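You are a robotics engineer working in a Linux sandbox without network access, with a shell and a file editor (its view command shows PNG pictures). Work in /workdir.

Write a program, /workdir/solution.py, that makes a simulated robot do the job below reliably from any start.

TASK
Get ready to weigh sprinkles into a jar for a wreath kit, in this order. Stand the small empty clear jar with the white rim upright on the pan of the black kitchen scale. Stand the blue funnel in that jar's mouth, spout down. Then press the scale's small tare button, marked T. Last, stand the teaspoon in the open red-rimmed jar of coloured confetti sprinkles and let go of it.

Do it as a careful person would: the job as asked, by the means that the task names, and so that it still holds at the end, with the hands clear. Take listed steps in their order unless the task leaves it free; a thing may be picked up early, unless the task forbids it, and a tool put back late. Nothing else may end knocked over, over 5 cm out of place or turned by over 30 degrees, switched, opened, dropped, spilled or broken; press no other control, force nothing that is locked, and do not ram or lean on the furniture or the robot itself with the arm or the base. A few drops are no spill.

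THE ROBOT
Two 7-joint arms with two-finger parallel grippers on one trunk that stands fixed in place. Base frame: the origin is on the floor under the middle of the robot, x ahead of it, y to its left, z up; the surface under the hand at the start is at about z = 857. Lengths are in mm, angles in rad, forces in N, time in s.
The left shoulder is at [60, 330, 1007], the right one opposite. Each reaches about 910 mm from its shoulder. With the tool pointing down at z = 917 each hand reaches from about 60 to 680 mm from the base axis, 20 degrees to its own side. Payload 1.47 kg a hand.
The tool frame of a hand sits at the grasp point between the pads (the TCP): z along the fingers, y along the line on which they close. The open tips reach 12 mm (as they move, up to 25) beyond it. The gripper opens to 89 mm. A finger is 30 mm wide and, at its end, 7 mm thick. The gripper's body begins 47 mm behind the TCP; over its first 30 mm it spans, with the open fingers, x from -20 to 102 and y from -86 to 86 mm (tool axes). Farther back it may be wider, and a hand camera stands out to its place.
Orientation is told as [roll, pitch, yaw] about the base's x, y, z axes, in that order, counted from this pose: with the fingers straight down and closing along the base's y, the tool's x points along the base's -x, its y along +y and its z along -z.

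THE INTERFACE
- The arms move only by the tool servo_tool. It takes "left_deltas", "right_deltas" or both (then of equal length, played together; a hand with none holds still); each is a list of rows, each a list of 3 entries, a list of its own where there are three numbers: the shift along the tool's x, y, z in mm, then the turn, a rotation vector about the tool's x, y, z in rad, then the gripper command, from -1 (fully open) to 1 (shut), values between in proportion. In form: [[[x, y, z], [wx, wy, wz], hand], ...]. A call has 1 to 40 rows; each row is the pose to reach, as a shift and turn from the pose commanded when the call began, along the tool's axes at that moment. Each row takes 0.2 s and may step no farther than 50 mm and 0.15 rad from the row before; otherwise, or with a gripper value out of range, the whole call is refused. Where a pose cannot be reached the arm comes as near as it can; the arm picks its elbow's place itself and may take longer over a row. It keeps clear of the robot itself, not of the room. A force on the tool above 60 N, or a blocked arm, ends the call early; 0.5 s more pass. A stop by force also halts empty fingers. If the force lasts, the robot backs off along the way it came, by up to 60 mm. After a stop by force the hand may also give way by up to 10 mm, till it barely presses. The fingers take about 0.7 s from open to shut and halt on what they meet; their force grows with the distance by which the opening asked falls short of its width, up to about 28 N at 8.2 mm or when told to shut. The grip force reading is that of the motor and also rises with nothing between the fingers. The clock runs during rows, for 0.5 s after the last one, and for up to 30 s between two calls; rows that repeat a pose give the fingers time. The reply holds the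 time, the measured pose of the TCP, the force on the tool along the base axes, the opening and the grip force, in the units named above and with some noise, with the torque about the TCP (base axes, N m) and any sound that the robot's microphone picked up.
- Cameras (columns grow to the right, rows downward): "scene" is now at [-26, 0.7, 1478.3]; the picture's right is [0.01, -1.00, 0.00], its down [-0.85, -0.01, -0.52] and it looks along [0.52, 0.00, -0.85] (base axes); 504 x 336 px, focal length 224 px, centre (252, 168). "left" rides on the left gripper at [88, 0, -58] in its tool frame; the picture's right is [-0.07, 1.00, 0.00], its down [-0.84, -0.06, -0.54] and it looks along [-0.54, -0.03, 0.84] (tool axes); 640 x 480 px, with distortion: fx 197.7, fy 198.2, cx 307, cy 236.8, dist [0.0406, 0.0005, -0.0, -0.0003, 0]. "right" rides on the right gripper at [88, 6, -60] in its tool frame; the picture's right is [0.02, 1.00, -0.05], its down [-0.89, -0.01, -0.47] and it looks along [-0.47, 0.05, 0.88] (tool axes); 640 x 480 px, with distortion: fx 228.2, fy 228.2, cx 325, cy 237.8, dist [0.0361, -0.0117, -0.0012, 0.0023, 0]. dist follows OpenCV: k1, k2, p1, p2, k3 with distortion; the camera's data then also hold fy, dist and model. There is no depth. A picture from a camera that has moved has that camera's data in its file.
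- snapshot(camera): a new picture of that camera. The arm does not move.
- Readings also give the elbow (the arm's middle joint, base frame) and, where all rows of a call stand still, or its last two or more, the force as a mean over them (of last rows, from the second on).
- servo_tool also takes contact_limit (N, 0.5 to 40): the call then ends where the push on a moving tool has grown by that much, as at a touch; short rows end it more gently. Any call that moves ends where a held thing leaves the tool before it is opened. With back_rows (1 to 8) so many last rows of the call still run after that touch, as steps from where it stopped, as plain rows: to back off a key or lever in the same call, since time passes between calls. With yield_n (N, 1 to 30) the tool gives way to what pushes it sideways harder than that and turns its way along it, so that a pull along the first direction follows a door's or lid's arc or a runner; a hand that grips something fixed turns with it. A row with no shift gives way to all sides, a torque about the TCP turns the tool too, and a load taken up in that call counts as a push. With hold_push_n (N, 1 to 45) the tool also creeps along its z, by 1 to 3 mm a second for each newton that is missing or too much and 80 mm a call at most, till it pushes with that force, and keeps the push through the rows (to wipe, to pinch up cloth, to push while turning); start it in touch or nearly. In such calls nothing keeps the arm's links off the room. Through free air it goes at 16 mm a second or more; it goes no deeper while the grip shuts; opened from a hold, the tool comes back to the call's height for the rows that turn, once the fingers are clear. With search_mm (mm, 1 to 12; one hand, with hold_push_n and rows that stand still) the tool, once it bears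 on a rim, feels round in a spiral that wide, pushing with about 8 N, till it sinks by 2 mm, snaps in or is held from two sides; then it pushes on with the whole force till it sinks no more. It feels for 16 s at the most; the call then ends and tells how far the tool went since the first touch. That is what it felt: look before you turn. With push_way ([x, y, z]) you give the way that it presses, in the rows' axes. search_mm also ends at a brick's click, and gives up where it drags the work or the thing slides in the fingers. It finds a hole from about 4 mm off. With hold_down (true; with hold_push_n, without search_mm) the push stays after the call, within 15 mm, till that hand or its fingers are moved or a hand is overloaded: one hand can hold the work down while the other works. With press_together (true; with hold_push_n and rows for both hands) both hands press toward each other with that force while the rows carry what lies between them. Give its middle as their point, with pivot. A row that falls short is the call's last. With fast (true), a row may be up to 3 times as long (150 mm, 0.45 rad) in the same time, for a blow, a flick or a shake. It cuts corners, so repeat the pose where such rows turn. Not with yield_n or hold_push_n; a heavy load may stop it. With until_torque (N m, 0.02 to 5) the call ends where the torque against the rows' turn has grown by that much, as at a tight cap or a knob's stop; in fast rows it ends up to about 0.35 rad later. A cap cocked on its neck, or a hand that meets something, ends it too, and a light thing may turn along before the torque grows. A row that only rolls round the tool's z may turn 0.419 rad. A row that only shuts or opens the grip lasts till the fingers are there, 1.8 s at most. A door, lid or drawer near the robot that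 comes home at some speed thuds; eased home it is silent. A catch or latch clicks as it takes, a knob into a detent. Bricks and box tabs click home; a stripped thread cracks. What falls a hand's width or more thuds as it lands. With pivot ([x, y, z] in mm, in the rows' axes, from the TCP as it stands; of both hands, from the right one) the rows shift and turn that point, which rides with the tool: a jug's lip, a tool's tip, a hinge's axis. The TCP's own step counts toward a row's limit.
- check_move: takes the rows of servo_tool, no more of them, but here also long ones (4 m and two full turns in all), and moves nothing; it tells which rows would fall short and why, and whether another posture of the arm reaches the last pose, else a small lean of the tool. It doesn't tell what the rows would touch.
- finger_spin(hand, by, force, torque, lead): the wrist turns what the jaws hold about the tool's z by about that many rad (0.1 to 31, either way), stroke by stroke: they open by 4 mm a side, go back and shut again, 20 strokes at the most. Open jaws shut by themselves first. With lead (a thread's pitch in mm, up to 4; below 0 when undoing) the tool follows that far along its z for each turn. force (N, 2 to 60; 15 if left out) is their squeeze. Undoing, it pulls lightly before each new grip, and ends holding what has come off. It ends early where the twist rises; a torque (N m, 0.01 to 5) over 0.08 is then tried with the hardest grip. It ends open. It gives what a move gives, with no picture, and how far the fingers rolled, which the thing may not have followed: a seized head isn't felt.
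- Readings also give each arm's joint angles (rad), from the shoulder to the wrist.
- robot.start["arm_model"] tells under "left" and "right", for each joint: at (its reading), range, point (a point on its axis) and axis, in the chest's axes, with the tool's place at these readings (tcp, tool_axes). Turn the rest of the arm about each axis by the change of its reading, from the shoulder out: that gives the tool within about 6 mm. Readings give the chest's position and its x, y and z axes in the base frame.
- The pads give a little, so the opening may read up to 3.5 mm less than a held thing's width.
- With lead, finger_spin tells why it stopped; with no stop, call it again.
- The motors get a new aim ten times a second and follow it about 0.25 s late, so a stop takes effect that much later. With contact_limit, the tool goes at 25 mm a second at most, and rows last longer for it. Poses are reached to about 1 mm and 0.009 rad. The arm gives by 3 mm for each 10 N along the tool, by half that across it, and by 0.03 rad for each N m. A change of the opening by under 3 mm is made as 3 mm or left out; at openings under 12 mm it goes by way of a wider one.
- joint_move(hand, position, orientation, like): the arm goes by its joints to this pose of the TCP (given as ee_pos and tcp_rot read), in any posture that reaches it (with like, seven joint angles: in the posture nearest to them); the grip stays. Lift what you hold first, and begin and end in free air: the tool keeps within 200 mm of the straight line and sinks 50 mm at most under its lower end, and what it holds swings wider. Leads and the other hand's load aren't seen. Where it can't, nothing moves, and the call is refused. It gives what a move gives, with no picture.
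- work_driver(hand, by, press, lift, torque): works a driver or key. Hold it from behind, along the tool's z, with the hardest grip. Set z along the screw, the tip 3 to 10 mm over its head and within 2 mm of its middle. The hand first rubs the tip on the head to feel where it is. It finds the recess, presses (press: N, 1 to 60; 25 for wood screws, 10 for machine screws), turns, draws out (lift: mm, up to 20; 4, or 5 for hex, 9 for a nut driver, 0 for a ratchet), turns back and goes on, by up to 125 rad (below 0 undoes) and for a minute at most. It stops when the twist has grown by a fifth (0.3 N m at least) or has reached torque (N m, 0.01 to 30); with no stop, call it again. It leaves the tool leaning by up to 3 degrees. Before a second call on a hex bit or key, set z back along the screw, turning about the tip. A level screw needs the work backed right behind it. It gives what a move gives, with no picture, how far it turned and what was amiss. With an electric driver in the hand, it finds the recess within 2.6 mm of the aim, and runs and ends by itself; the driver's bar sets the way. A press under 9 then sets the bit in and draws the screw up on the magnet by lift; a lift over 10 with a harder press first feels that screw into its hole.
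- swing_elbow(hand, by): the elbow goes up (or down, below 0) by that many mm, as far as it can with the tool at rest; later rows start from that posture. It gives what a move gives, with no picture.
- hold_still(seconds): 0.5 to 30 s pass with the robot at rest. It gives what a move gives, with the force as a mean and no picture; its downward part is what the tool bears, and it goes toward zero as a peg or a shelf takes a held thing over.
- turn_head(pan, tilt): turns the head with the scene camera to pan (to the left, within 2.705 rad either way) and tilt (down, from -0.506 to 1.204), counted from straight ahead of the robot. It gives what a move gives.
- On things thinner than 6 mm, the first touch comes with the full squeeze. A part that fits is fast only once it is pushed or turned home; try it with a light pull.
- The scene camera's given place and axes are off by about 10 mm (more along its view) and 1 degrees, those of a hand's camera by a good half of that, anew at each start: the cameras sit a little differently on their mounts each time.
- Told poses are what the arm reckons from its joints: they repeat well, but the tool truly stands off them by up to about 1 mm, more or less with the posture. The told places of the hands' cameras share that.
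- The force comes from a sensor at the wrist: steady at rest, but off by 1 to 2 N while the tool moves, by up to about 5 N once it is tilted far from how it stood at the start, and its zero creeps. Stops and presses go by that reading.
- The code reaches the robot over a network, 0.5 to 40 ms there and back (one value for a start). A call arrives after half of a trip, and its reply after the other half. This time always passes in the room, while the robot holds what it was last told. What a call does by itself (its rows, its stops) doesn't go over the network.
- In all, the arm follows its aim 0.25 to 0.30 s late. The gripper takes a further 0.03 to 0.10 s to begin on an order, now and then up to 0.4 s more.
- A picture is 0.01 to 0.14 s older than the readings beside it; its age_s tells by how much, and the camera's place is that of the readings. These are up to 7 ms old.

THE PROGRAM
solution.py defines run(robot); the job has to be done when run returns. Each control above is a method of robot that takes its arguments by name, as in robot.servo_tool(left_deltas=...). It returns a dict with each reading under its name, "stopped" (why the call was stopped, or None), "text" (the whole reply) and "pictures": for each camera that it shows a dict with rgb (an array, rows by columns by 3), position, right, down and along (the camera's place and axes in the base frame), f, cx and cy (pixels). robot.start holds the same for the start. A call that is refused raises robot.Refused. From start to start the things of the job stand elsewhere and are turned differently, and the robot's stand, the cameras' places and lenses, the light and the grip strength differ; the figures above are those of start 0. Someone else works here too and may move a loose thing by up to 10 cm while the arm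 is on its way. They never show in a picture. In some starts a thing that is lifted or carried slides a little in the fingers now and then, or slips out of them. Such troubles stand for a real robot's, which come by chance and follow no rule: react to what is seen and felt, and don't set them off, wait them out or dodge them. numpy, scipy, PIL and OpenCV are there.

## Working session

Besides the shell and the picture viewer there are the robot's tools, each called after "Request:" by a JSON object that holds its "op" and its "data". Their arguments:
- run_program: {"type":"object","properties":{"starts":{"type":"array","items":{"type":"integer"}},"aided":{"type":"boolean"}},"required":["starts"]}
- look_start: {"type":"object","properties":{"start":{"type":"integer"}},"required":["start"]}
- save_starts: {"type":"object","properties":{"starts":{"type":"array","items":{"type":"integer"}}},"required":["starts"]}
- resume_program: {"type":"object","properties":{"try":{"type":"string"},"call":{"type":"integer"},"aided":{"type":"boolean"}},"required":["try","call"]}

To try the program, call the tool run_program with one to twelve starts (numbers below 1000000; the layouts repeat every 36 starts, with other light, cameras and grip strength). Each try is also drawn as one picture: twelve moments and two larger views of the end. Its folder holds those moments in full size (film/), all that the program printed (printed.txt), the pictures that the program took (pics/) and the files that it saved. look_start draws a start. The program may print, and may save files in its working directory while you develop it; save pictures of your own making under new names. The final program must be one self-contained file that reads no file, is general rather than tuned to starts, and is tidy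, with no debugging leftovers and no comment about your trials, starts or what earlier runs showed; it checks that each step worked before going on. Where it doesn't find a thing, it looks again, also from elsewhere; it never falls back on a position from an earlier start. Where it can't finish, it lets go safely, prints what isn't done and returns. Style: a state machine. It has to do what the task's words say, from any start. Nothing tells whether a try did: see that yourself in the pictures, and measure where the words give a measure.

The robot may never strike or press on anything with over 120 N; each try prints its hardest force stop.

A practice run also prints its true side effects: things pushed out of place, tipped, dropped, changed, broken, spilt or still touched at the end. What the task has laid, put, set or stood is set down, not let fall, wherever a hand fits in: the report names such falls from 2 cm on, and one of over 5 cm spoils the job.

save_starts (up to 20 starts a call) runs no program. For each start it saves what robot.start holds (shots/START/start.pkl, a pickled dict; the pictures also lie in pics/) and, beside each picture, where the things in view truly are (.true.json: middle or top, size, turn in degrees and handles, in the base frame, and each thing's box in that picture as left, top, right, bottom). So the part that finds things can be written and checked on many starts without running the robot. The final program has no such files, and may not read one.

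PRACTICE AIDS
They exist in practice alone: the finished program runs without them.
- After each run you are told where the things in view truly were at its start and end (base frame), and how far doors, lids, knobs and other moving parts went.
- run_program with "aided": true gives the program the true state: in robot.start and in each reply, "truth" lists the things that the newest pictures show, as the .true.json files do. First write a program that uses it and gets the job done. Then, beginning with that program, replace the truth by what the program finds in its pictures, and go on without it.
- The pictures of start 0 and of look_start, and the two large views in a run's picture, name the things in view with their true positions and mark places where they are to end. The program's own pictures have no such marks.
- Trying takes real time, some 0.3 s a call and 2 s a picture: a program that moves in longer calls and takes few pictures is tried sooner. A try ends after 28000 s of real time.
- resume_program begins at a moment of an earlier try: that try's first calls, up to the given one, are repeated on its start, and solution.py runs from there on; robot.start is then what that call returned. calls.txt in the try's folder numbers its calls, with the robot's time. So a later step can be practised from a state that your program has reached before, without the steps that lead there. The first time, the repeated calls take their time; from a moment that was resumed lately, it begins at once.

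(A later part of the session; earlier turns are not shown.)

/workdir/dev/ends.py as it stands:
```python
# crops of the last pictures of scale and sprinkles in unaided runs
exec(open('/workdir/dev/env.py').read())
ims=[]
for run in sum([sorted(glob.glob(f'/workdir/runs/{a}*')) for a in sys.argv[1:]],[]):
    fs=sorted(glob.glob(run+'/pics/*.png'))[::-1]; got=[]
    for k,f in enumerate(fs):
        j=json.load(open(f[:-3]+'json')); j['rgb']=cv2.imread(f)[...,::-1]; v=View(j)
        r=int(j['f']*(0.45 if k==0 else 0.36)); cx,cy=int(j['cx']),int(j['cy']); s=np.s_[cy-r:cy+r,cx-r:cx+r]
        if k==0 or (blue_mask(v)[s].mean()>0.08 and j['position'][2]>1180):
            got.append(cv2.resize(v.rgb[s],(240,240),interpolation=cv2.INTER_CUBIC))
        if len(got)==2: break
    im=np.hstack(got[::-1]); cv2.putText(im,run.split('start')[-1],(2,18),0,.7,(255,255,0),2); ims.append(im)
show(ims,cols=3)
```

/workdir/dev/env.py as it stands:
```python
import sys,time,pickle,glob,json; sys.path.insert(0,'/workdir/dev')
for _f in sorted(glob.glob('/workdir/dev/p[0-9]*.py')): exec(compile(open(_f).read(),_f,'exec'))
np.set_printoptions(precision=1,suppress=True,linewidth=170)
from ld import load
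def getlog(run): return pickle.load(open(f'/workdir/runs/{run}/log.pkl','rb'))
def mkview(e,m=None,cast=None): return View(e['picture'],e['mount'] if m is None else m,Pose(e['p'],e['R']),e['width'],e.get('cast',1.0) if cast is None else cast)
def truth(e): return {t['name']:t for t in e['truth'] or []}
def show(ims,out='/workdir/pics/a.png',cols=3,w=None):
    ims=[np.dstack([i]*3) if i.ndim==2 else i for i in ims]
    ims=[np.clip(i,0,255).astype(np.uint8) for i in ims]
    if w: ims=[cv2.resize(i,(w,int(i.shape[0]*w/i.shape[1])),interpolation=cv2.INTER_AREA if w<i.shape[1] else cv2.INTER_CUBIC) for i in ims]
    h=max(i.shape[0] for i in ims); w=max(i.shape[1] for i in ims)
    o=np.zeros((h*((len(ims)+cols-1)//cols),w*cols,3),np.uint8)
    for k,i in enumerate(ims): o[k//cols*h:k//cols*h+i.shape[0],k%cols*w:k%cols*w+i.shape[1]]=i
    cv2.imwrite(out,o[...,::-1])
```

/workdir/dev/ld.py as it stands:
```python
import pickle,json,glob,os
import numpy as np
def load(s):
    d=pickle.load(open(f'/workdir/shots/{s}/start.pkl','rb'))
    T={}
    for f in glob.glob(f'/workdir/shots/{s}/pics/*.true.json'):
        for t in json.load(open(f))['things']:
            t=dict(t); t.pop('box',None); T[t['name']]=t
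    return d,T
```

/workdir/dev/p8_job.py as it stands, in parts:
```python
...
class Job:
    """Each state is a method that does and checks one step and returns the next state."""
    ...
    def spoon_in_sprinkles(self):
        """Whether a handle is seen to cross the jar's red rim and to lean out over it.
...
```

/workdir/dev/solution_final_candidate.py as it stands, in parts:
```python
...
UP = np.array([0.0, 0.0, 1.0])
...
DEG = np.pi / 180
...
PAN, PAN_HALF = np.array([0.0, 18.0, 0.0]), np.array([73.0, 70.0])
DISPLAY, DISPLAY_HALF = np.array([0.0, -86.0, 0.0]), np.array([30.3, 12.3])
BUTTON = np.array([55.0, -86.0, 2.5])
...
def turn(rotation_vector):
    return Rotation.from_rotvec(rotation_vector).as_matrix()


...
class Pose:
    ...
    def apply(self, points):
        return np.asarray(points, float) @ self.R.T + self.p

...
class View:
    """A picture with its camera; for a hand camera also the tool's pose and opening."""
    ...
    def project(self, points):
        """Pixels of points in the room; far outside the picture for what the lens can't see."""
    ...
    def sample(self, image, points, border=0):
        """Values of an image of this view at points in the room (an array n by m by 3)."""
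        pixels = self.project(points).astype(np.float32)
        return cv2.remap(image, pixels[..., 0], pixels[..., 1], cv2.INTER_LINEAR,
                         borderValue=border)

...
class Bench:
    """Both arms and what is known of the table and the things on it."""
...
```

View /workdir/pics/a.png

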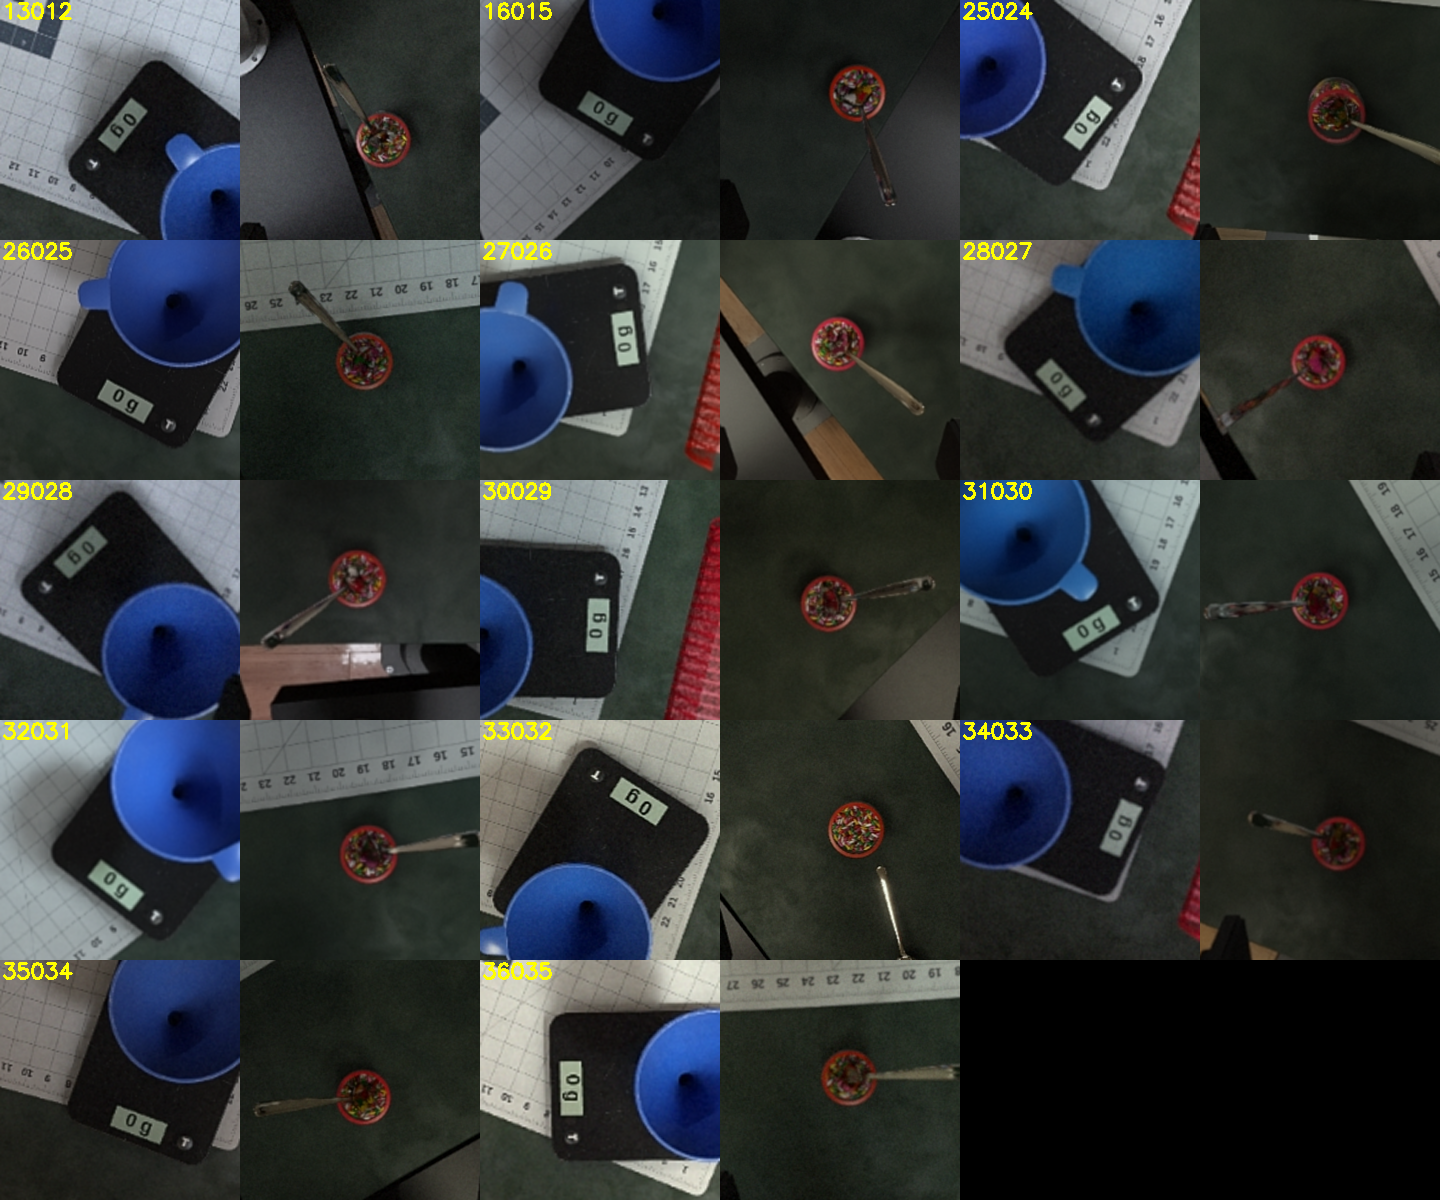

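Request:
{"op": "run_program", "data": {"starts": [33032]}}

```text
start 33032: the program ran to its end; ended at 295 s after 164 calls; force stops 0; side effects: none; picture: runs/047_start33032/film.png
truly, at the start (base frame, mm): empty kit jar middle [552.0, 218.0, 896.0], turned -143.0 degrees; kitchen scale pan top [594.0, -188.0, 884.0], turned 74.0 degrees; funnel middle [348.0, -249.0, 926.0], turned 111.0 degrees; kitchen scale tare button middle [709.0, -163.0, 885.0], slid to -0.0 (shut 0.0, open 2.0); teaspoon middle [371.0, -78.0, 871.0], turned -107.0 degrees; confetti sprinkles jar middle [414.0, 78.0, 894.0], turned 55.0 degrees; kitchen scale middle [611.0, -193.0, 875.0], turned 74.0 degrees
truly, at the end (base frame, mm): empty kit jar middle [582.0, -196.0, 914.0], turned -177.0 degrees; kitchen scale pan top [594.0, -188.0, 884.0], turned 74.0 degrees; funnel middle [581.0, -187.0, 950.0], turned 107.0 degrees; teaspoon middle [419.0, 105.0, 932.0], turned -101.0 degrees; confetti sprinkles jar middle [414.0, 78.0, 894.0], turned 55.0 degrees; red hat mesh square middle [649.0, -443.0, 891.0], its own corners [[517.0, -402.0, 927.0], [520.0, -483.0, 942.0], [782.0, -480.0, 944.0], [779.0, -393.0, 928.0]], 54% lying open; right mouse button middle [679.0, 533.0, 890.0], slid to -0.0 (shut 0.0, open 1.0); left mouse button middle [681.0, 505.0, 890.0], slid to -0.0 (shut 0.0, open 1.0); mesh square middle [687.0, -619.0, 891.0], its own corners [[552.0, -587.0, 927.0], [560.0, -668.0, 942.0], [822.0, -646.0, 944.0], [812.0, -559.0, 928.0]], 54% lying open
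truly, parts that move: kitchen scale tare button slides from 0 (shut) to 2 (open) mm: -0 at the start, -0 to 0.2 on the way, -0 at the end; scroll wheel turns from 0 (shut) to 360 (open) degrees: 0 at the start, 0 to 0 on the way, 0 at the end; right mouse button slides from 0 (shut) to 1 (open) mm: -0 at the start, -0 to -0 on the way, -0 at the end; left mouse button slides from 0 (shut) to 1 (open) mm: -0 at the start, -0 to -0 on the way, -0 at the end; wire clip jaw turns from 0 (shut) to 30 (open) degrees: -0 at the start, -0 to -0 on the way, -0 at the end; wire clip jaw turns from 0 (shut) to 30 (open) degrees: -0 at the start, -0 to -0 on the way, -0 at the end; wire clip jaw turns from 0 (shut) to 30 (open) degrees: -0 at the start, -0 to -0 on the way, -0 at the end; wire clip jaw turns from 0 (shut) to 30 (open) degrees: -0 at the start, -0 to -0 on the way, -0 at the end
```

```bash
cd /workdir && cat runs/047_start33032/printed.txt; echo ---; sed -n 140,164p runs/047_start33032/calls.txt | tr '\n' ';'
```

```text
---
140 252.7 s servo_tool;141 254.9 s servo_tool;142 257.7 s servo_tool;143 258.9 s hold_still;144 258.9 s snapshot;145 261.1 s servo_tool;146 264.3 s servo_tool;147 265.3 s hold_still;148 265.3 s snapshot;149 271.7 s servo_tool;150 274.3 s servo_tool;151 276.6 s servo_tool;152 278.3 s servo_tool;153 280.6 s joint_move;154 282.0 s servo_tool;155 283.6 s joint_move;156 284.5 s servo_tool;157 285.5 s hold_still;158 285.6 s snapshot;159 288.1 s joint_move;160 290.1 s servo_tool;161 291.1 s hold_still;162 291.1 s snapshot;163 292.6 s servo_tool;164 295.0 s joint_move;
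```

```bash
cd /workdir && cat > /tmp/m4.py <<'EOF'
exec(open('/workdir/dev/env.py').read())
out=pickle.load(open('/tmp/spr.pkl','rb'))
# labels read off the montage: tiles in which the spoon stands in the jar
IN={1,2,3,5,7,9,12,14,17,19,21,22,24,26,28,30,32,36,37,38,41,43,45,46,47,48,51,54,55,58,62,63,64,65,66,67,70,71,73,75,77,78,80,83,85,88,89,91,92,93,95,96,97,99,103,106,109,110,111,112,113,114,115,117,118,119,120,122,124,125,126,128,129,131,133,134,136,138,140,143,145,146,148,150,152,153,155,158,159,160,163,164,166}
import collections
tab=collections.defaultdict(list)
for k,(f,j,foot) in enumerate(out):
    v=View(j)
    for expected in (False,True):
        b=Bench.__new__(Bench); b.table=foot[2]; b.things={'sprinkles':Pose(foot,np.eye(3))}
        b.edge=Pose(np.array([foot[0]-330,0,foot[2]]),np.eye(3)); b.look_round=lambda *a:[v]
        job=Job.__new__(Job); job.bench=b; job.done={'spoon'} if expected else set()
        tab[('in jar' if k in IN else 'not in jar','placed' if expected else 'not placed',job.spoon_in_sprinkles())].append(k)
for key,ks in sorted(tab.items()): print(key,len(ks),ks if len(ks)<12 else '')
EOF
python /tmp/m4.py
```

```text
('in jar', 'not placed', False) 8 [3, 14, 32, 38, 54, 97, 117, 118]
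('in jar', 'not placed', True) 85 
('in jar', 'placed', False) 3 [38, 117, 118]
('in jar', 'placed', True) 90 
('not in jar', 'not placed', False) 74 
('not in jar', 'placed', False) 74 
```

Request:
{"op": "run_program", "data": {"starts": [37036,38037,39038,40039,41040,42041,43042,44043,45044,46045,47046,48047]}}

```text
start 37036: the program ran to its end; ended at 370 s after 219 calls; force stops 0; side effects: none; picture: runs/048_start37036/film.png
truly, at the start (base frame, mm): empty kit jar middle [624.0, 154.0, 892.0], turned -176.0 degrees; kitchen scale pan top [613.0, -173.0, 880.0], turned -178.0 degrees; funnel middle [338.0, -304.0, 922.0], turned 65.0 degrees; kitchen scale tare button middle [554.0, -71.0, 881.0], slid to -0.0 (shut 0.0, open 2.0); teaspoon middle [435.0, -112.0, 867.0], turned 117.0 degrees; confetti sprinkles jar middle [355.0, 397.0, 890.0], turned 179.0 degrees; kitchen scale middle [612.0, -155.0, 871.0], turned -178.0 degrees
truly, at the end (base frame, mm): empty kit jar middle [619.0, -183.0, 910.0], turned 158.0 degrees; kitchen scale pan top [613.0, -173.0, 880.0], turned -178.0 degrees; funnel middle [610.0, -183.0, 946.0], turned 178.0 degrees; teaspoon middle [369.0, 373.0, 930.0], turned 121.0 degrees; confetti sprinkles jar middle [355.0, 397.0, 890.0], turned 179.0 degrees; right mouse button middle [647.0, 571.0, 886.0], slid to -0.0 (shut 0.0, open 1.0); left mouse button middle [652.0, 543.0, 886.0], slid to -0.0 (shut 0.0, open 1.0); computer mouse middle [678.0, 561.0, 880.0], turned -81.0 degrees; red hat mesh square middle [684.0, -406.0, 887.0], its own corners [[549.0, -374.0, 923.0], [557.0, -454.0, 938.0], [819.0, -433.0, 941.0], [810.0, -347.0, 924.0]], 54% lying open
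truly, parts that move: kitchen scale tare button slides from 0 (shut) to 2 (open) mm: -0 at the start, -0 to 1.9 on the way, -0 at the end; scroll wheel turns from 0 (shut) to 360 (open) degrees: 0 at the start, 0 to 0 on the way, 0 at the end; right mouse button slides from 0 (shut) to 1 (open) mm: -0 at the start, -0 to -0 on the way, -0 at the end; left mouse button slides from 0 (shut) to 1 (open) mm: -0 at the start, -0 to -0 on the way, -0 at the end; wire clip jaw turns from 0 (shut) to 30 (open) degrees: -0 at the start, -0 to -0 on the way, -0 at the end; wire clip jaw turns from 0 (shut) to 30 (open) degrees: -0 at the start, -0 to -0 on the way, -0 at the end; wire clip jaw turns from 0 (shut) to 30 (open) degrees: -0 at the start, -0 to -0 on the way, -0 at the end; wire clip jaw turns from 0 (shut) to 30 (open) degrees: -0 at the start, -0 to -0 on the way, -0 at the end
PLACE_SPOON: the spoon slipped from the left hand

start 38037: the program ran to its end; ended at 287 s after 163 calls; force stops 0; side effects: none; picture: runs/048_start38037/film.png
truly, at the start (base frame, mm): empty kit jar middle [613.0, 105.0, 881.0], turned -70.0 degrees; kitchen scale pan top [604.0, -70.0, 869.0], turned -9.0 degrees; funnel middle [357.0, -352.0, 912.0], turned 71.0 degrees; kitchen scale tare button middle [642.0, -181.0, 870.0], slid to -0.0 (shut 0.0, open 2.0); teaspoon middle [310.0, 214.0, 856.0], turned 65.0 degrees; confetti sprinkles jar middle [439.0, 113.0, 879.0], turned 100.0 degrees; kitchen scale middle [601.0, -87.0, 860.0], turned -9.0 degrees
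truly, at the end (base frame, mm): empty kit jar middle [600.0, -59.0, 899.0], turned -84.0 degrees; kitchen scale pan top [604.0, -70.0, 869.0], turned -9.0 degrees; funnel middle [589.0, -60.0, 936.0], turned -175.0 degrees; kitchen scale tare button middle [642.0, -181.0, 870.0], slid to -0.0 (shut 0.0, open 2.0); teaspoon middle [459.0, 95.0, 918.0], turned 140.0 degrees; confetti sprinkles jar middle [438.0, 113.0, 879.0], turned 100.0 degrees; left mouse button middle [610.0, 618.0, 875.0], slid to -0.0 (shut 0.0, open 1.0); right mouse button middle [604.0, 646.0, 875.0], slid to -0.0 (shut 0.0, open 1.0); computer mouse middle [635.0, 638.0, 869.0], turned -79.0 degrees
truly, parts that move: kitchen scale tare button slides from 0 (shut) to 2 (open) mm: -0 at the start, -0 to 0.5 on the way, -0 at the end; left mouse button slides from 0 (shut) to 1 (open) mm: -0 at the start, -0 to -0 on the way, -0 at the end; scroll wheel turns from 0 (shut) to 360 (open) degrees: 0 at the start, 0 to 0 on the way, 0 at the end; right mouse button slides from 0 (shut) to 1 (open) mm: -0 at the start, -0 to -0 on the way, -0 at the end; wire clip jaw turns from 0 (shut) to 30 (open) degrees: -0 at the start, -0 to -0 on the way, -0 at the end

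start 39038: the program ran to its end; ended at 296 s after 164 calls; force stops 0; side effects: none; picture: runs/048_start39038/film.png
truly, at the start (base frame, mm): empty kit jar middle [573.0, 213.0, 889.0], turned -76.0 degrees; kitchen scale pan top [612.0, -103.0, 877.0], turned -101.0 degrees; funnel middle [379.0, -106.0, 919.0], turned 160.0 degrees; kitchen scale tare button middle [500.0, -138.0, 878.0], slid to -0.0 (shut 0.0, open 2.0); teaspoon middle [388.0, 68.0, 864.0], turned 107.0 degrees; confetti sprinkles jar middle [464.0, 247.0, 887.0], turned 127.0 degrees; kitchen scale middle [594.0, -99.0, 868.0], turned -101.0 degrees; scroll wheel middle [657.0, 615.0, 880.0], turned to 0.0 degrees (shut 0.0, open 360.0); right mouse button middle [660.0, 630.0, 883.0], slid to -0.0 (shut 0.0, open 1.0); left mouse button middle [663.0, 601.0, 883.0], slid to -0.0 (shut 0.0, open 1.0); blue tub lid middle [616.0, 871.0, 915.0], turned -82.0 degrees
truly, at the end (base frame, mm): empty kit jar middle [625.0, -98.0, 907.0], turned -100.0 degrees; kitchen scale pan top [612.0, -103.0, 877.0], turned -101.0 degrees; funnel middle [626.0, -89.0, 943.0], turned 83.0 degrees; kitchen scale tare button middle [500.0, -138.0, 878.0], slid to -0.0 (shut 0.0, open 2.0); teaspoon middle [477.0, 224.0, 925.0], turned 120.0 degrees; confetti sprinkles jar middle [464.0, 247.0, 887.0], turned 127.0 degrees; left mouse button middle [663.0, 601.0, 883.0], slid to -0.0 (shut 0.0, open 1.0); right mouse button middle [660.0, 630.0, 883.0], slid to -0.0 (shut 0.0, open 1.0); mesh square middle [688.0, -522.0, 884.0], its own corners [[553.0, -493.0, 920.0], [563.0, -573.0, 935.0], [823.0, -547.0, 937.0], [813.0, -461.0, 921.0]], 54% lying open; red hat mesh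 square middle [647.0, -347.0, 884.0], its own corners [[514.0, -309.0, 920.0], [519.0, -389.0, 935.0], [780.0, -382.0, 937.0], [776.0, -295.0, 921.0]], 54% lying open
truly, parts that move: kitchen scale tare button slides from 0 (shut) to 2 (open) mm: -0 at the start, -0 to 0.9 on the way, -0 at the end; scroll wheel turns from 0 (shut) to 360 (open) degrees: 0 at the start, 0 to 0 on the way, 0 at the end; right mouse button slides from 0 (shut) to 1 (open) mm: -0 at the start, -0 to -0 on the way, -0 at the end; left mouse button slides from 0 (shut) to 1 (open) mm: -0 at the start, -0 to -0 on the way, -0 at the end; wire clip jaw turns from 0 (shut) to 30 (open) degrees: -0 at the start, -0 to -0 on the way, -0 at the end; wire clip jaw turns from 0 (shut) to 30 (open) degrees: -0 at the start, -0 to -0 on the way, -0 at the end; wire clip jaw turns from 0 (shut) to 30 (open) degrees: -0 at the start, -0 to -0 on the way, -0 at the end

start 40039: the program ran to its end; ended at 300 s after 167 calls; force stops 0; side effects: none; picture: runs/048_start40039/film.png
truly, at the start (base frame, mm): empty kit jar middle [607.0, 334.0, 880.0], turned -68.0 degrees; kitchen scale pan top [609.0, -125.0, 868.0], turned -96.0 degrees; funnel middle [321.0, -375.0, 911.0], turned -91.0 degrees; kitchen scale tare button middle [500.0, -170.0, 869.0], slid to -0.0 (shut 0.0, open 2.0); teaspoon middle [315.0, -114.0, 855.0], turned -42.0 degrees; confetti sprinkles jar middle [263.0, 53.0, 878.0], turned 155.0 degrees; kitchen scale middle [591.0, -123.0, 859.0], turned -96.0 degrees; red hat mesh square middle [650.0, -372.0, 875.0], its own corners [[516.0, -337.0, 911.0], [522.0, -417.0, 926.0], [784.0, -403.0, 929.0], [777.0, -316.0, 912.0]], 54% lying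 open
truly, at the end (base frame, mm): empty kit jar middle [620.0, -121.0, 898.0], turned -108.0 degrees; kitchen scale pan top [609.0, -125.0, 868.0], turned -96.0 degrees; funnel middle [627.0, -128.0, 935.0], turned -47.0 degrees; kitchen scale tare button middle [500.0, -170.0, 869.0], slid to -0.0 (shut 0.0, open 2.0); teaspoon middle [243.0, 70.0, 917.0], turned -40.0 degrees; confetti sprinkles jar middle [263.0, 53.0, 878.0], turned 155.0 degrees; left mouse button middle [641.0, 577.0, 874.0], slid to -0.0 (shut 0.0, open 1.0); right mouse button middle [638.0, 605.0, 874.0], slid to -0.0 (shut 0.0, open 1.0); red hat mesh square middle [650.0, -372.0, 875.0], its own corners [[516.0, -337.0, 911.0], [522.0, -417.0, 926.0], [784.0, -403.0, 929.0], [777.0, -316.0, 912.0]], 54% lying open; computer mouse middle [668.0, 595.0, 869.0], turned -82.0 degrees; mesh square middle [695.0, -545.0, 875.0], its own corners [[559.0, -520.0, 911.0], [571.0, -600.0, 926.0], [831.0, -567.0, 929.0], [818.0, -481.0, 912.0]], 54% lying open
truly, parts that move: kitchen scale tare button slides from 0 (shut) to 2 (open) mm: -0 at the start, -0 to 2 on the way, -0 at the end; scroll wheel turns from 0 (shut) to 360 (open) degrees: 0 at the start, 0 to 0 on the way, 0 at the end; left mouse button slides from 0 (shut) to 1 (open) mm: -0 at the start, -0 to -0 on the way, -0 at the end; right mouse button slides from 0 (shut) to 1 (open) mm: -0 at the start, -0 to -0 on the way, -0 at the end; wire clip jaw turns from 0 (shut) to 30 (open) degrees: -0 at the start, -0 to -0 on the way, -0 at the end; wire clip jaw turns from 0 (shut) to 30 (open) degrees: -0 at the start, -0 to -0 on the way, -0 at the end; wire clip jaw turns from 0 (shut) to 30 (open) degrees: -0 at the start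, -0 to -0 on the way, -0 at the end; pliers handle turns from 0 (shut) to 17 (open) degrees: -0 at the start, -0 to -0 on the way, -0 at the end

start 41040: the simulator could not run this start; take another

start 42041: the program ran to its end; ended at 323 s after 186 calls; force stops 0; side effects: none; picture: runs/048_start42041/film.png
truly, at the start (base frame, mm): empty kit jar middle [637.0, 112.0, 886.0], turned -85.0 degrees; kitchen scale pan top [618.0, -101.0, 874.0], turned 147.0 degrees; funnel middle [389.0, -216.0, 917.0], turned -51.0 degrees; kitchen scale tare button middle [628.0, 17.0, 875.0], slid to -0.0 (shut 0.0, open 2.0); teaspoon middle [302.0, 140.0, 861.0], turned -18.0 degrees; confetti sprinkles jar middle [463.0, 162.0, 884.0], turned -122.0 degrees
truly, at the end (base frame, mm): empty kit jar middle [620.0, -114.0, 904.0], turned -102.0 degrees; kitchen scale pan top [618.0, -101.0, 874.0], turned 147.0 degrees; funnel middle [628.0, -122.0, 941.0], turned -58.0 degrees; kitchen scale tare button middle [628.0, 17.0, 875.0], slid to -0.0 (shut 0.0, open 2.0); teaspoon middle [449.0, 185.0, 924.0], turned -61.0 degrees; confetti sprinkles jar middle [463.0, 161.0, 884.0], turned -122.0 degrees
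truly, parts that move: kitchen scale tare button slides from 0 (shut) to 2 (open) mm: -0 at the start, -0 to 2 on the way, -0 at the end; left mouse button slides from 0 (shut) to 1 (open) mm: -0 at the start, -0 to -0 on the way, -0 at the end; scroll wheel turns from 0 (shut) to 360 (open) degrees: 0 at the start, 0 to 0 on the way, 0 at the end; right mouse button slides from 0 (shut) to 1 (open) mm: -0 at the start, -0 to -0 on the way, -0 at the end; wire clip jaw turns from 0 (shut) to 30 (open) degrees: -0 at the start, -0 to -0 on the way, -0 at the end
HAND_OVER: the funnel slipped from the right hand

start 43042: the program ran to its end; ended at 315 s after 183 calls; force stops 0; side effects: none; picture: runs/048_start43042/film.png
truly, at the start (base frame, mm): empty kit jar middle [662.0, 230.0, 886.0], turned -7.0 degrees; kitchen scale pan top [618.0, -113.0, 874.0], turned -158.0 degrees; funnel middle [320.0, -233.0, 917.0], turned 173.0 degrees; kitchen scale tare button middle [528.0, -37.0, 875.0], slid to -0.0 (shut 0.0, open 2.0); teaspoon middle [316.0, 64.0, 861.0], turned -5.0 degrees; confetti sprinkles jar middle [327.0, 269.0, 884.0], turned 138.0 degrees; kitchen scale middle [611.0, -96.0, 865.0], turned -158.0 degrees
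truly, at the end (base frame, mm): empty kit jar middle [628.0, -119.0, 904.0], turned -36.0 degrees; kitchen scale pan top [618.0, -113.0, 874.0], turned -158.0 degrees; funnel middle [632.0, -110.0, 941.0], turned 68.0 degrees; kitchen scale tare button middle [528.0, -37.0, 875.0], slid to -0.0 (shut 0.0, open 2.0); teaspoon middle [301.0, 279.0, 923.0], turned -22.0 degrees; confetti sprinkles jar middle [327.0, 269.0, 884.0], turned 138.0 degrees; left mouse button middle [687.0, 586.0, 880.0], slid to -0.0 (shut 0.0, open 1.0); right mouse button middle [684.0, 614.0, 880.0], slid to -0.0 (shut 0.0, open 1.0); red hat mesh square middle [667.0, -363.0, 881.0], its own corners [[534.0, -323.0, 917.0], [538.0, -404.0, 933.0], [800.0, -397.0, 935.0], [796.0, -310.0, 918.0]], 54% lying open
truly, parts that move: kitchen scale tare button slides from 0 (shut) to 2 (open) mm: -0 at the start, -0 to 2 on the way, -0 at the end; scroll wheel turns from 0 (shut) to 360 (open) degrees: 0 at the start, 0 to 0 on the way, 0 at the end; left mouse button slides from 0 (shut) to 1 (open) mm: -0 at the start, -0 to -0 on the way, -0 at the end; right mouse button slides from 0 (shut) to 1 (open) mm: -0 at the start, -0 to -0 on the way, -0 at the end; wire clip jaw turns from 0 (shut) to 30 (open) degrees: -0 at the start, -0 to -0 on the way, -0 at the end; wire clip jaw turns from 0 (shut) to 30 (open) degrees: -0 at the start, -0 to -0 on the way, -0 at the end

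start 44043: the program ran to its end; ended at 283 s after 161 calls; force stops 0; side effects: none; picture: runs/048_start44043/film.png
truly, at the start (base frame, mm): empty kit jar middle [717.0, 54.0, 884.0], turned 145.0 degrees; kitchen scale pan top [597.0, -134.0, 872.0], turned 90.0 degrees; funnel middle [357.0, -268.0, 914.0], turned -3.0 degrees; kitchen scale tare button middle [701.0, -79.0, 873.0], slid to -0.0 (shut 0.0, open 2.0); teaspoon middle [342.0, 56.0, 859.0], turned 178.0 degrees; confetti sprinkles jar middle [423.0, 347.0, 882.0], turned -98.0 degrees; kitchen scale middle [615.0, -134.0, 863.0], turned 90.0 degrees
truly, at the end (base frame, mm): empty kit jar middle [587.0, -142.0, 902.0], turned 126.0 degrees; kitchen scale pan top [597.0, -134.0, 872.0], turned 90.0 degrees; funnel middle [583.0, -152.0, 938.0], turned -116.0 degrees; teaspoon middle [436.0, 368.0, 919.0], turned -119.0 degrees; confetti sprinkles jar middle [423.0, 347.0, 882.0], turned -98.0 degrees; red hat mesh square middle [663.0, -383.0, 879.0], its own corners [[530.0, -343.0, 915.0], [533.0, -424.0, 930.0], [795.0, -419.0, 932.0], [792.0, -332.0, 916.0]], 54% lying open; scroll wheel middle [683.0, 579.0, 875.0], turned to 0.0 degrees (shut 0.0, open 360.0); left mouse button middle [689.0, 565.0, 878.0], slid to -0.0 (shut 0.0, open 1.0); right mouse button middle [686.0, 594.0, 878.0], slid to -0.0 (shut 0.0, open 1.0)
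truly, parts that move: kitchen scale tare button slides from 0 (shut) to 2 (open) mm: -0 at the start, -0 to 0.2 on the way, -0 at the end; scroll wheel turns from 0 (shut) to 360 (open) degrees: 0 at the start, 0 to 0 on the way, 0 at the end; left mouse button slides from 0 (shut) to 1 (open) mm: -0 at the start, -0 to -0 on the way, -0 at the end; right mouse button slides from 0 (shut) to 1 (open) mm: -0 at the start, -0 to -0 on the way, -0 at the end; wire clip jaw turns from 0 (shut) to 30 (open) degrees: -0 at the start, -0 to -0 on the way, -0 at the end; wire clip jaw turns from 0 (shut) to 30 (open) degrees: -0 at the start, -0 to -0 on the way, -0 at the end; wire clip jaw turns from 0 (shut) to 30 (open) degrees: -0 at the start, -0 to -0 on the way, -0 at the end; wire clip jaw turns from 0 (shut) to 30 (open) degrees: -0 at the start, -0 to -0 on the way, -0 at the end

start 45044: the program ran to its end; ended at 302 s after 175 calls; force stops 0; side effects: none; picture: runs/048_start45044/film.png
truly, at the start (base frame, mm): empty kit jar middle [667.0, 141.0, 891.0], turned -102.0 degrees; kitchen scale pan top [549.0, -149.0, 879.0], turned 167.0 degrees; funnel middle [268.0, -174.0, 922.0], turned 16.0 degrees; kitchen scale tare button middle [519.0, -35.0, 880.0], slid to -0.0 (shut 0.0, open 2.0); teaspoon middle [402.0, 96.0, 866.0], turned 169.0 degrees; confetti sprinkles jar middle [352.0, 20.0, 889.0], turned -42.0 degrees; kitchen scale middle [553.0, -132.0, 870.0], turned 167.0 degrees
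truly, at the end (base frame, mm): empty kit jar middle [553.0, -160.0, 909.0], turned -125.0 degrees; kitchen scale pan top [549.0, -149.0, 879.0], turned 167.0 degrees; funnel middle [547.0, -166.0, 946.0], turned -141.0 degrees; kitchen scale tare button middle [519.0, -35.0, 880.0], slid to -0.0 (shut 0.0, open 2.0); teaspoon middle [376.0, 11.0, 927.0], turned 156.0 degrees; confetti sprinkles jar middle [352.0, 20.0, 889.0], turned -42.0 degrees; red hat mesh square middle [599.0, -396.0, 886.0], its own corners [[468.0, -351.0, 922.0], [468.0, -432.0, 937.0], [730.0, -436.0, 940.0], [730.0, -349.0, 923.0]], 54% lying open; mesh square middle [632.0, -572.0, 886.0], its own corners [[498.0, -537.0, 922.0], [504.0, -617.0, 937.0], [765.0, -604.0, 940.0], [759.0, -517.0, 923.0]], 54% lying open; left mouse button middle [660.0, 551.0, 885.0], slid to -0.0 (shut 0.0, open 1.0); right mouse button middle [658.0, 580.0, 885.0], slid to -0.0 (shut 0.0, open 1.0); computer mouse middle [688.0, 567.0, 879.0], turned -87.0 degrees
truly, parts that move: kitchen scale tare button slides from 0 (shut) to 2 (open) mm: -0 at the start, -0 to 2 on the way, -0 at the end; scroll wheel turns from 0 (shut) to 360 (open) degrees: 0 at the start, 0 to 0 on the way, 0 at the end; left mouse button slides from 0 (shut) to 1 (open) mm: -0 at the start, -0 to -0 on the way, -0 at the end; right mouse button slides from 0 (shut) to 1 (open) mm: -0 at the start, -0 to -0 on the way, -0 at the end; wire clip jaw turns from 0 (shut) to 30 (open) degrees: -0 at the start, -0 to -0 on the way, -0 at the end

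start 46045: the program ran to its end; ended at 290 s after 161 calls; force stops 0; side effects: none; picture: runs/048_start46045/film.png
truly, at the start (base frame, mm): empty kit jar middle [702.0, 231.0, 895.0], turned 94.0 degrees; kitchen scale pan top [534.0, -205.0, 883.0], turned 87.0 degrees; funnel middle [359.0, -476.0, 926.0], turned -105.0 degrees; kitchen scale tare button middle [641.0, -156.0, 884.0], slid to -0.0 (shut 0.0, open 2.0); teaspoon middle [279.0, -62.0, 870.0], turned -71.0 degrees; confetti sprinkles jar middle [407.0, 182.0, 893.0], turned -82.0 degrees; blue tub lid middle [640.0, 746.0, 922.0], turned -86.0 degrees; snowflake sprinkles tub middle [640.0, 746.0, 893.0], turned -86.0 degrees; right mouse button middle [668.0, 502.0, 889.0], slid to -0.0 (shut 0.0, open 1.0); left mouse button middle [669.0, 473.0, 889.0], slid to -0.0 (shut 0.0, open 1.0); red jar lid middle [608.0, 873.0, 869.0], turned -94.0 degrees; computer mouse middle [697.0, 489.0, 884.0], turned -88.0 degrees; wooden dowel middle [741.0, 534.0, 882.0], turned 151.0 degrees; kitchen scale middle [552.0, -206.0, 874.0], turned 87.0 degrees; wire clip middle [712.0, 419.0, 871.0], turned 69.0 degrees; sprinkle dish middle [761.0, 833.0, 880.0], turned -94.0 degrees
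truly, at the end (base frame, mm): empty kit jar middle [524.0, -211.0, 913.0], turned 54.0 degrees; kitchen scale pan top [534.0, -205.0, 883.0], turned 87.0 degrees; funnel middle [533.0, -218.0, 950.0], turned -40.0 degrees; teaspoon middle [392.0, 205.0, 932.0], turned -58.0 degrees; confetti sprinkles jar middle [407.0, 182.0, 893.0], turned -82.0 degrees; red hat mesh square middle [591.0, -472.0, 890.0], its own corners [[460.0, -425.0, 926.0], [459.0, -506.0, 942.0], [721.0, -515.0, 944.0], [722.0, -428.0, 927.0]], 54% lying open; mesh square middle [620.0, -649.0, 890.0], its own corners [[487.0, -611.0, 926.0], [491.0, -692.0, 942.0], [753.0, -683.0, 944.0], [748.0, -596.0, 927.0]], 54% lying open; right mouse button middle [668.0, 502.0, 889.0], slid to -0.0 (shut 0.0, open 1.0); left mouse button middle [669.0, 473.0, 889.0], slid to -0.0 (shut 0.0, open 1.0); computer mouse middle [697.0, 489.0, 884.0], turned -88.0 degrees
truly, parts that move: kitchen scale tare button slides from 0 (shut) to 2 (open) mm: -0 at the start, -0 to 0.4 on the way, -0 at the end; right mouse button slides from 0 (shut) to 1 (open) mm: -0 at the start, -0 to -0 on the way, -0 at the end; left mouse button slides from 0 (shut) to 1 (open) mm: -0 at the start, -0 to -0 on the way, -0 at the end; scroll wheel turns from 0 (shut) to 360 (open) degrees: 0 at the start, 0 to 0 on the way, 0 at the end; wire clip jaw turns from 0 (shut) to 30 (open) degrees: -0 at the start, -0 to -0 on the way, -0 at the end; wire clip jaw turns from 0 (shut) to 30 (open) degrees: -0 at the start, -0 to -0 on the way, -0 at the end; wire clip jaw turns from 0 (shut) to 30 (open) degrees: -0 at the start, -0 to -0 on the way, -0 at the end; pliers handle turns from 0 (shut) to 17 (open) degrees: -0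 at the start, -0 to -0 on the way, -0 at the end

start 47046: the program ran to its end; ended at 303 s after 164 calls; force stops 0; side effects: none; picture: runs/048_start47046/film.png
truly, at the start (base frame, mm): empty kit jar middle [654.0, 133.0, 884.0], turned -158.0 degrees; kitchen scale pan top [586.0, -180.0, 872.0], turned -19.0 degrees; funnel middle [345.0, -353.0, 914.0], turned -92.0 degrees; kitchen scale tare button middle [604.0, -296.0, 873.0], slid to -0.0 (shut 0.0, open 2.0); teaspoon middle [340.0, -79.0, 859.0], turned 17.0 degrees; confetti sprinkles jar middle [330.0, 375.0, 882.0], turned -63.0 degrees; blue tub lid middle [680.0, 758.0, 910.0], turned -87.0 degrees; snowflake sprinkles tub middle [680.0, 758.0, 881.0], turned -87.0 degrees; kitchen scale middle [580.0, -197.0, 863.0], turned -19.0 degrees; right mouse button middle [703.0, 514.0, 878.0], slid to -0.0 (shut 0.0, open 1.0); scroll wheel middle [698.0, 499.0, 875.0], turned to 0.0 degrees (shut 0.0, open 360.0); left mouse button middle [704.0, 485.0, 878.0], slid to -0.0 (shut 0.0, open 1.0); red jar lid middle [651.0, 886.0, 858.0], turned -95.0 degrees; computer mouse middle [732.0, 500.0, 872.0], turned -89.0 degrees; wooden dowel middle [777.0, 544.0, 870.0], turned 150.0 degrees; wire clip middle [745.0, 429.0, 859.0], turned 68.0 degrees
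truly, at the end (base frame, mm): empty kit jar middle [582.0, -168.0, 902.0], turned 177.0 degrees; kitchen scale pan top [586.0, -180.0, 872.0], turned -19.0 degrees; funnel middle [591.0, -173.0, 938.0], turned -32.0 degrees; teaspoon middle [302.0, 376.0, 921.0], turned 0.0 degrees; confetti sprinkles jar middle [330.0, 375.0, 882.0], turned -63.0 degrees; red hat mesh square middle [604.0, -459.0, 879.0], its own corners [[475.0, -408.0, 915.0], [472.0, -489.0, 930.0], [734.0, -504.0, 932.0], [737.0, -417.0, 916.0]], 54% lying open; mesh square middle [630.0, -636.0, 879.0], its own corners [[497.0, -595.0, 915.0], [500.0, -676.0, 930.0], [762.0, -673.0, 932.0], [759.0, -586.0, 916.0]], 54% lying open
truly, parts that move: kitchen scale tare button slides from 0 (shut) to 2 (open) mm: -0 at the start, -0 to 1.9 on the way, -0 at the end; right mouse button slides from 0 (shut) to 1 (open) mm: -0 at the start, -0 to -0 on the way, -0 at the end; scroll wheel turns from 0 (shut) to 360 (open) degrees: 0 at the start, 0 to 0 on the way, 0 at the end; left mouse button slides from 0 (shut) to 1 (open) mm: -0 at the start, -0 to -0 on the way, -0 at the end; wire clip jaw turns from 0 (shut) to 30 (open) degrees: -0 at the start, -0 to -0 on the way, -0 at the end; wire clip jaw turns from 0 (shut) to 30 (open) degrees: -0 at the start, -0 to -0 on the way, -0 at the end; wire clip jaw turns from 0 (shut) to 30 (open) degrees: -0 at the start, -0 to -0 on the way, -0 at the end; wire clip jaw turns from 0 (shut) to 30 (open) degrees: -0 at the start, -0 to -0 on the way, -0 at the end

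start 48047: the program ran to its end; ended at 290 s after 171 calls; force stops 0; side effects: none; picture: runs/048_start48047/film.png
truly, at the start (base frame, mm): empty kit jar middle [610.0, 156.0, 895.0], turned 78.0 degrees; kitchen scale pan top [622.0, -126.0, 883.0], turned 107.0 degrees; funnel middle [355.0, -270.0, 925.0], turned -132.0 degrees; kitchen scale tare button middle [706.0, -43.0, 884.0], slid to -0.0 (shut 0.0, open 2.0); teaspoon middle [314.0, 96.0, 870.0], turned 97.0 degrees; confetti sprinkles jar middle [327.0, 226.0, 893.0], turned 62.0 degrees; kitchen scale middle [639.0, -121.0, 874.0], turned 107.0 degrees
truly, at the end (base frame, mm): empty kit jar middle [618.0, -137.0, 913.0], turned 57.0 degrees; kitchen scale pan top [623.0, -127.0, 883.0], turned 107.0 degrees; funnel middle [628.0, -136.0, 949.0], turned 12.0 degrees; teaspoon middle [352.0, 238.0, 933.0], turned -157.0 degrees; confetti sprinkles jar middle [327.0, 226.0, 893.0], turned 62.0 degrees; left mouse button middle [628.0, 585.0, 889.0], slid to -0.0 (shut 0.0, open 1.0); right mouse button middle [622.0, 613.0, 889.0], slid to -0.0 (shut 0.0, open 1.0); computer mouse middle [653.0, 605.0, 883.0], turned -78.0 degrees; wire clip jaw middle [682.0, 516.0, 875.0], turned to -0.0 degrees (shut 0.0, open 30.0); wire clip middle [680.0, 538.0, 870.0], turned 79.0 degrees; wire clip middle [690.0, 519.0, 877.0], turned -96.0 degrees; wire clip jaw middle [688.0, 540.0, 870.0], turned to -0.0 degrees (shut 0.0, open 30.0)
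truly, parts that move: kitchen scale tare button slides from 0 (shut) to 2 (open) mm: -0 at the start, -0 to 0.9 on the way, -0 at the end; scroll wheel turns from 0 (shut) to 360 (open) degrees: 0 at the start, 0 to 0 on the way, 0 at the end; left mouse button slides from 0 (shut) to 1 (open) mm: -0 at the start, -0 to -0 on the way, -0 at the end; right mouse button slides from 0 (shut) to 1 (open) mm: -0 at the start, -0 to -0 on the way, -0 at the end; wire clip jaw turns from 0 (shut) to 30 (open) degrees: -0 at the start, -0 to -0 on the way, -0 at the end; wire clip jaw turns from 0 (shut) to 30 (open) degrees: -0 at the start, -0 to -0 on the way, -0 at the end; wire clip jaw turns from 0 (shut) to 30 (open) degrees: -0 at the start, -0 to -0 on the way, -0 at the end; wire clip jaw turns from 0 (shut) to 30 (open) degrees: -0 at the start, -0 to -0 on the way, -0 at the end
```

```bash
cd /workdir && rmdir runs/048_start41040 2>/dev/null; ls runs | grep 048 | tr '\n' ' '; cat > /tmp/tare.py <<'EOF'
exec(open('/workdir/dev/env.py').read())
# pan top and turn as reported for each run
S={'047_start33032':(594,-188,884,74),'048_start37036':(613,-173,880,-178),'048_start38037':(604,-70,869,-9),'048_start39038':(612,-103,877,-101),
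'048_start40039':(609,-125,868,-96),'048_start42041':(618,-101,874,147),'048_start43042':(618,-113,874,-158),'048_start44043':(597,-134,872,90),
'048_start45044':(549,-149,879,167),'048_start46045':(534,-205,883,87),'048_start47046':(586,-180,872,-19),'048_start48047':(623,-127,883,107)}
rows=[]
for run,(x,y,z,yaw) in S.items():
    R=turn(yaw*DEG*UP); sc=Pose(np.array([x,y,z],float)-R@PAN,R)
    gx,gy=np.meshgrid(np.arange(-34,34,0.4),np.arange(14,-14,-0.4)); pts=sc.apply(DISPLAY+np.dstack([gx,gy,0*gx]))
    near=[];far=None
    for f in sorted(glob.glob(f'/workdir/runs/{run}/pics/*_[lr]*.png')):
        j=json.load(open(f[:-3]+'json')); j['rgb']=cv2.imread(f)[...,::-1]; v=View(j)
        c=v.project(sc.apply(DISPLAY)); d=np.linalg.norm(v.camera.p-sc.apply(BUTTON))
        if not(20<c[0]<620 and 20<c[1]<420): continue
        im=v.sample(v.rgb,pts); cv2.putText(im,f.split('/')[-1][:5],(1,11),0,.4,(255,0,0),1)
        n=int(f.split('/')[-1][:3])
        if d<215 and n>125: near.append(im)
        elif abs(c[0]-320)<70 and abs(c[1]-240)<70: far=im
    lab=np.zeros((70,90,3),np.uint8); cv2.putText(lab,run[9:],(2,40),0,.7,(255,255,0),2)
    near=near[:3]; near+= [np.zeros_like(far)]*(3-len(near))
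    rows.append(np.hstack([lab]+near+[far]))
show(rows,cols=2,out='/workdir/pics/b.png')
EOF
python /tmp/tare.py; python dev/ends.py 047 048_start3 048_start40 048_start4[2-8]
```

```text
048_start37036 048_start38037 048_start39038 048_start40039 048_start42041 048_start43042 048_start44043 048_start45044 048_start46045 048_start47046 048_start48047 
```

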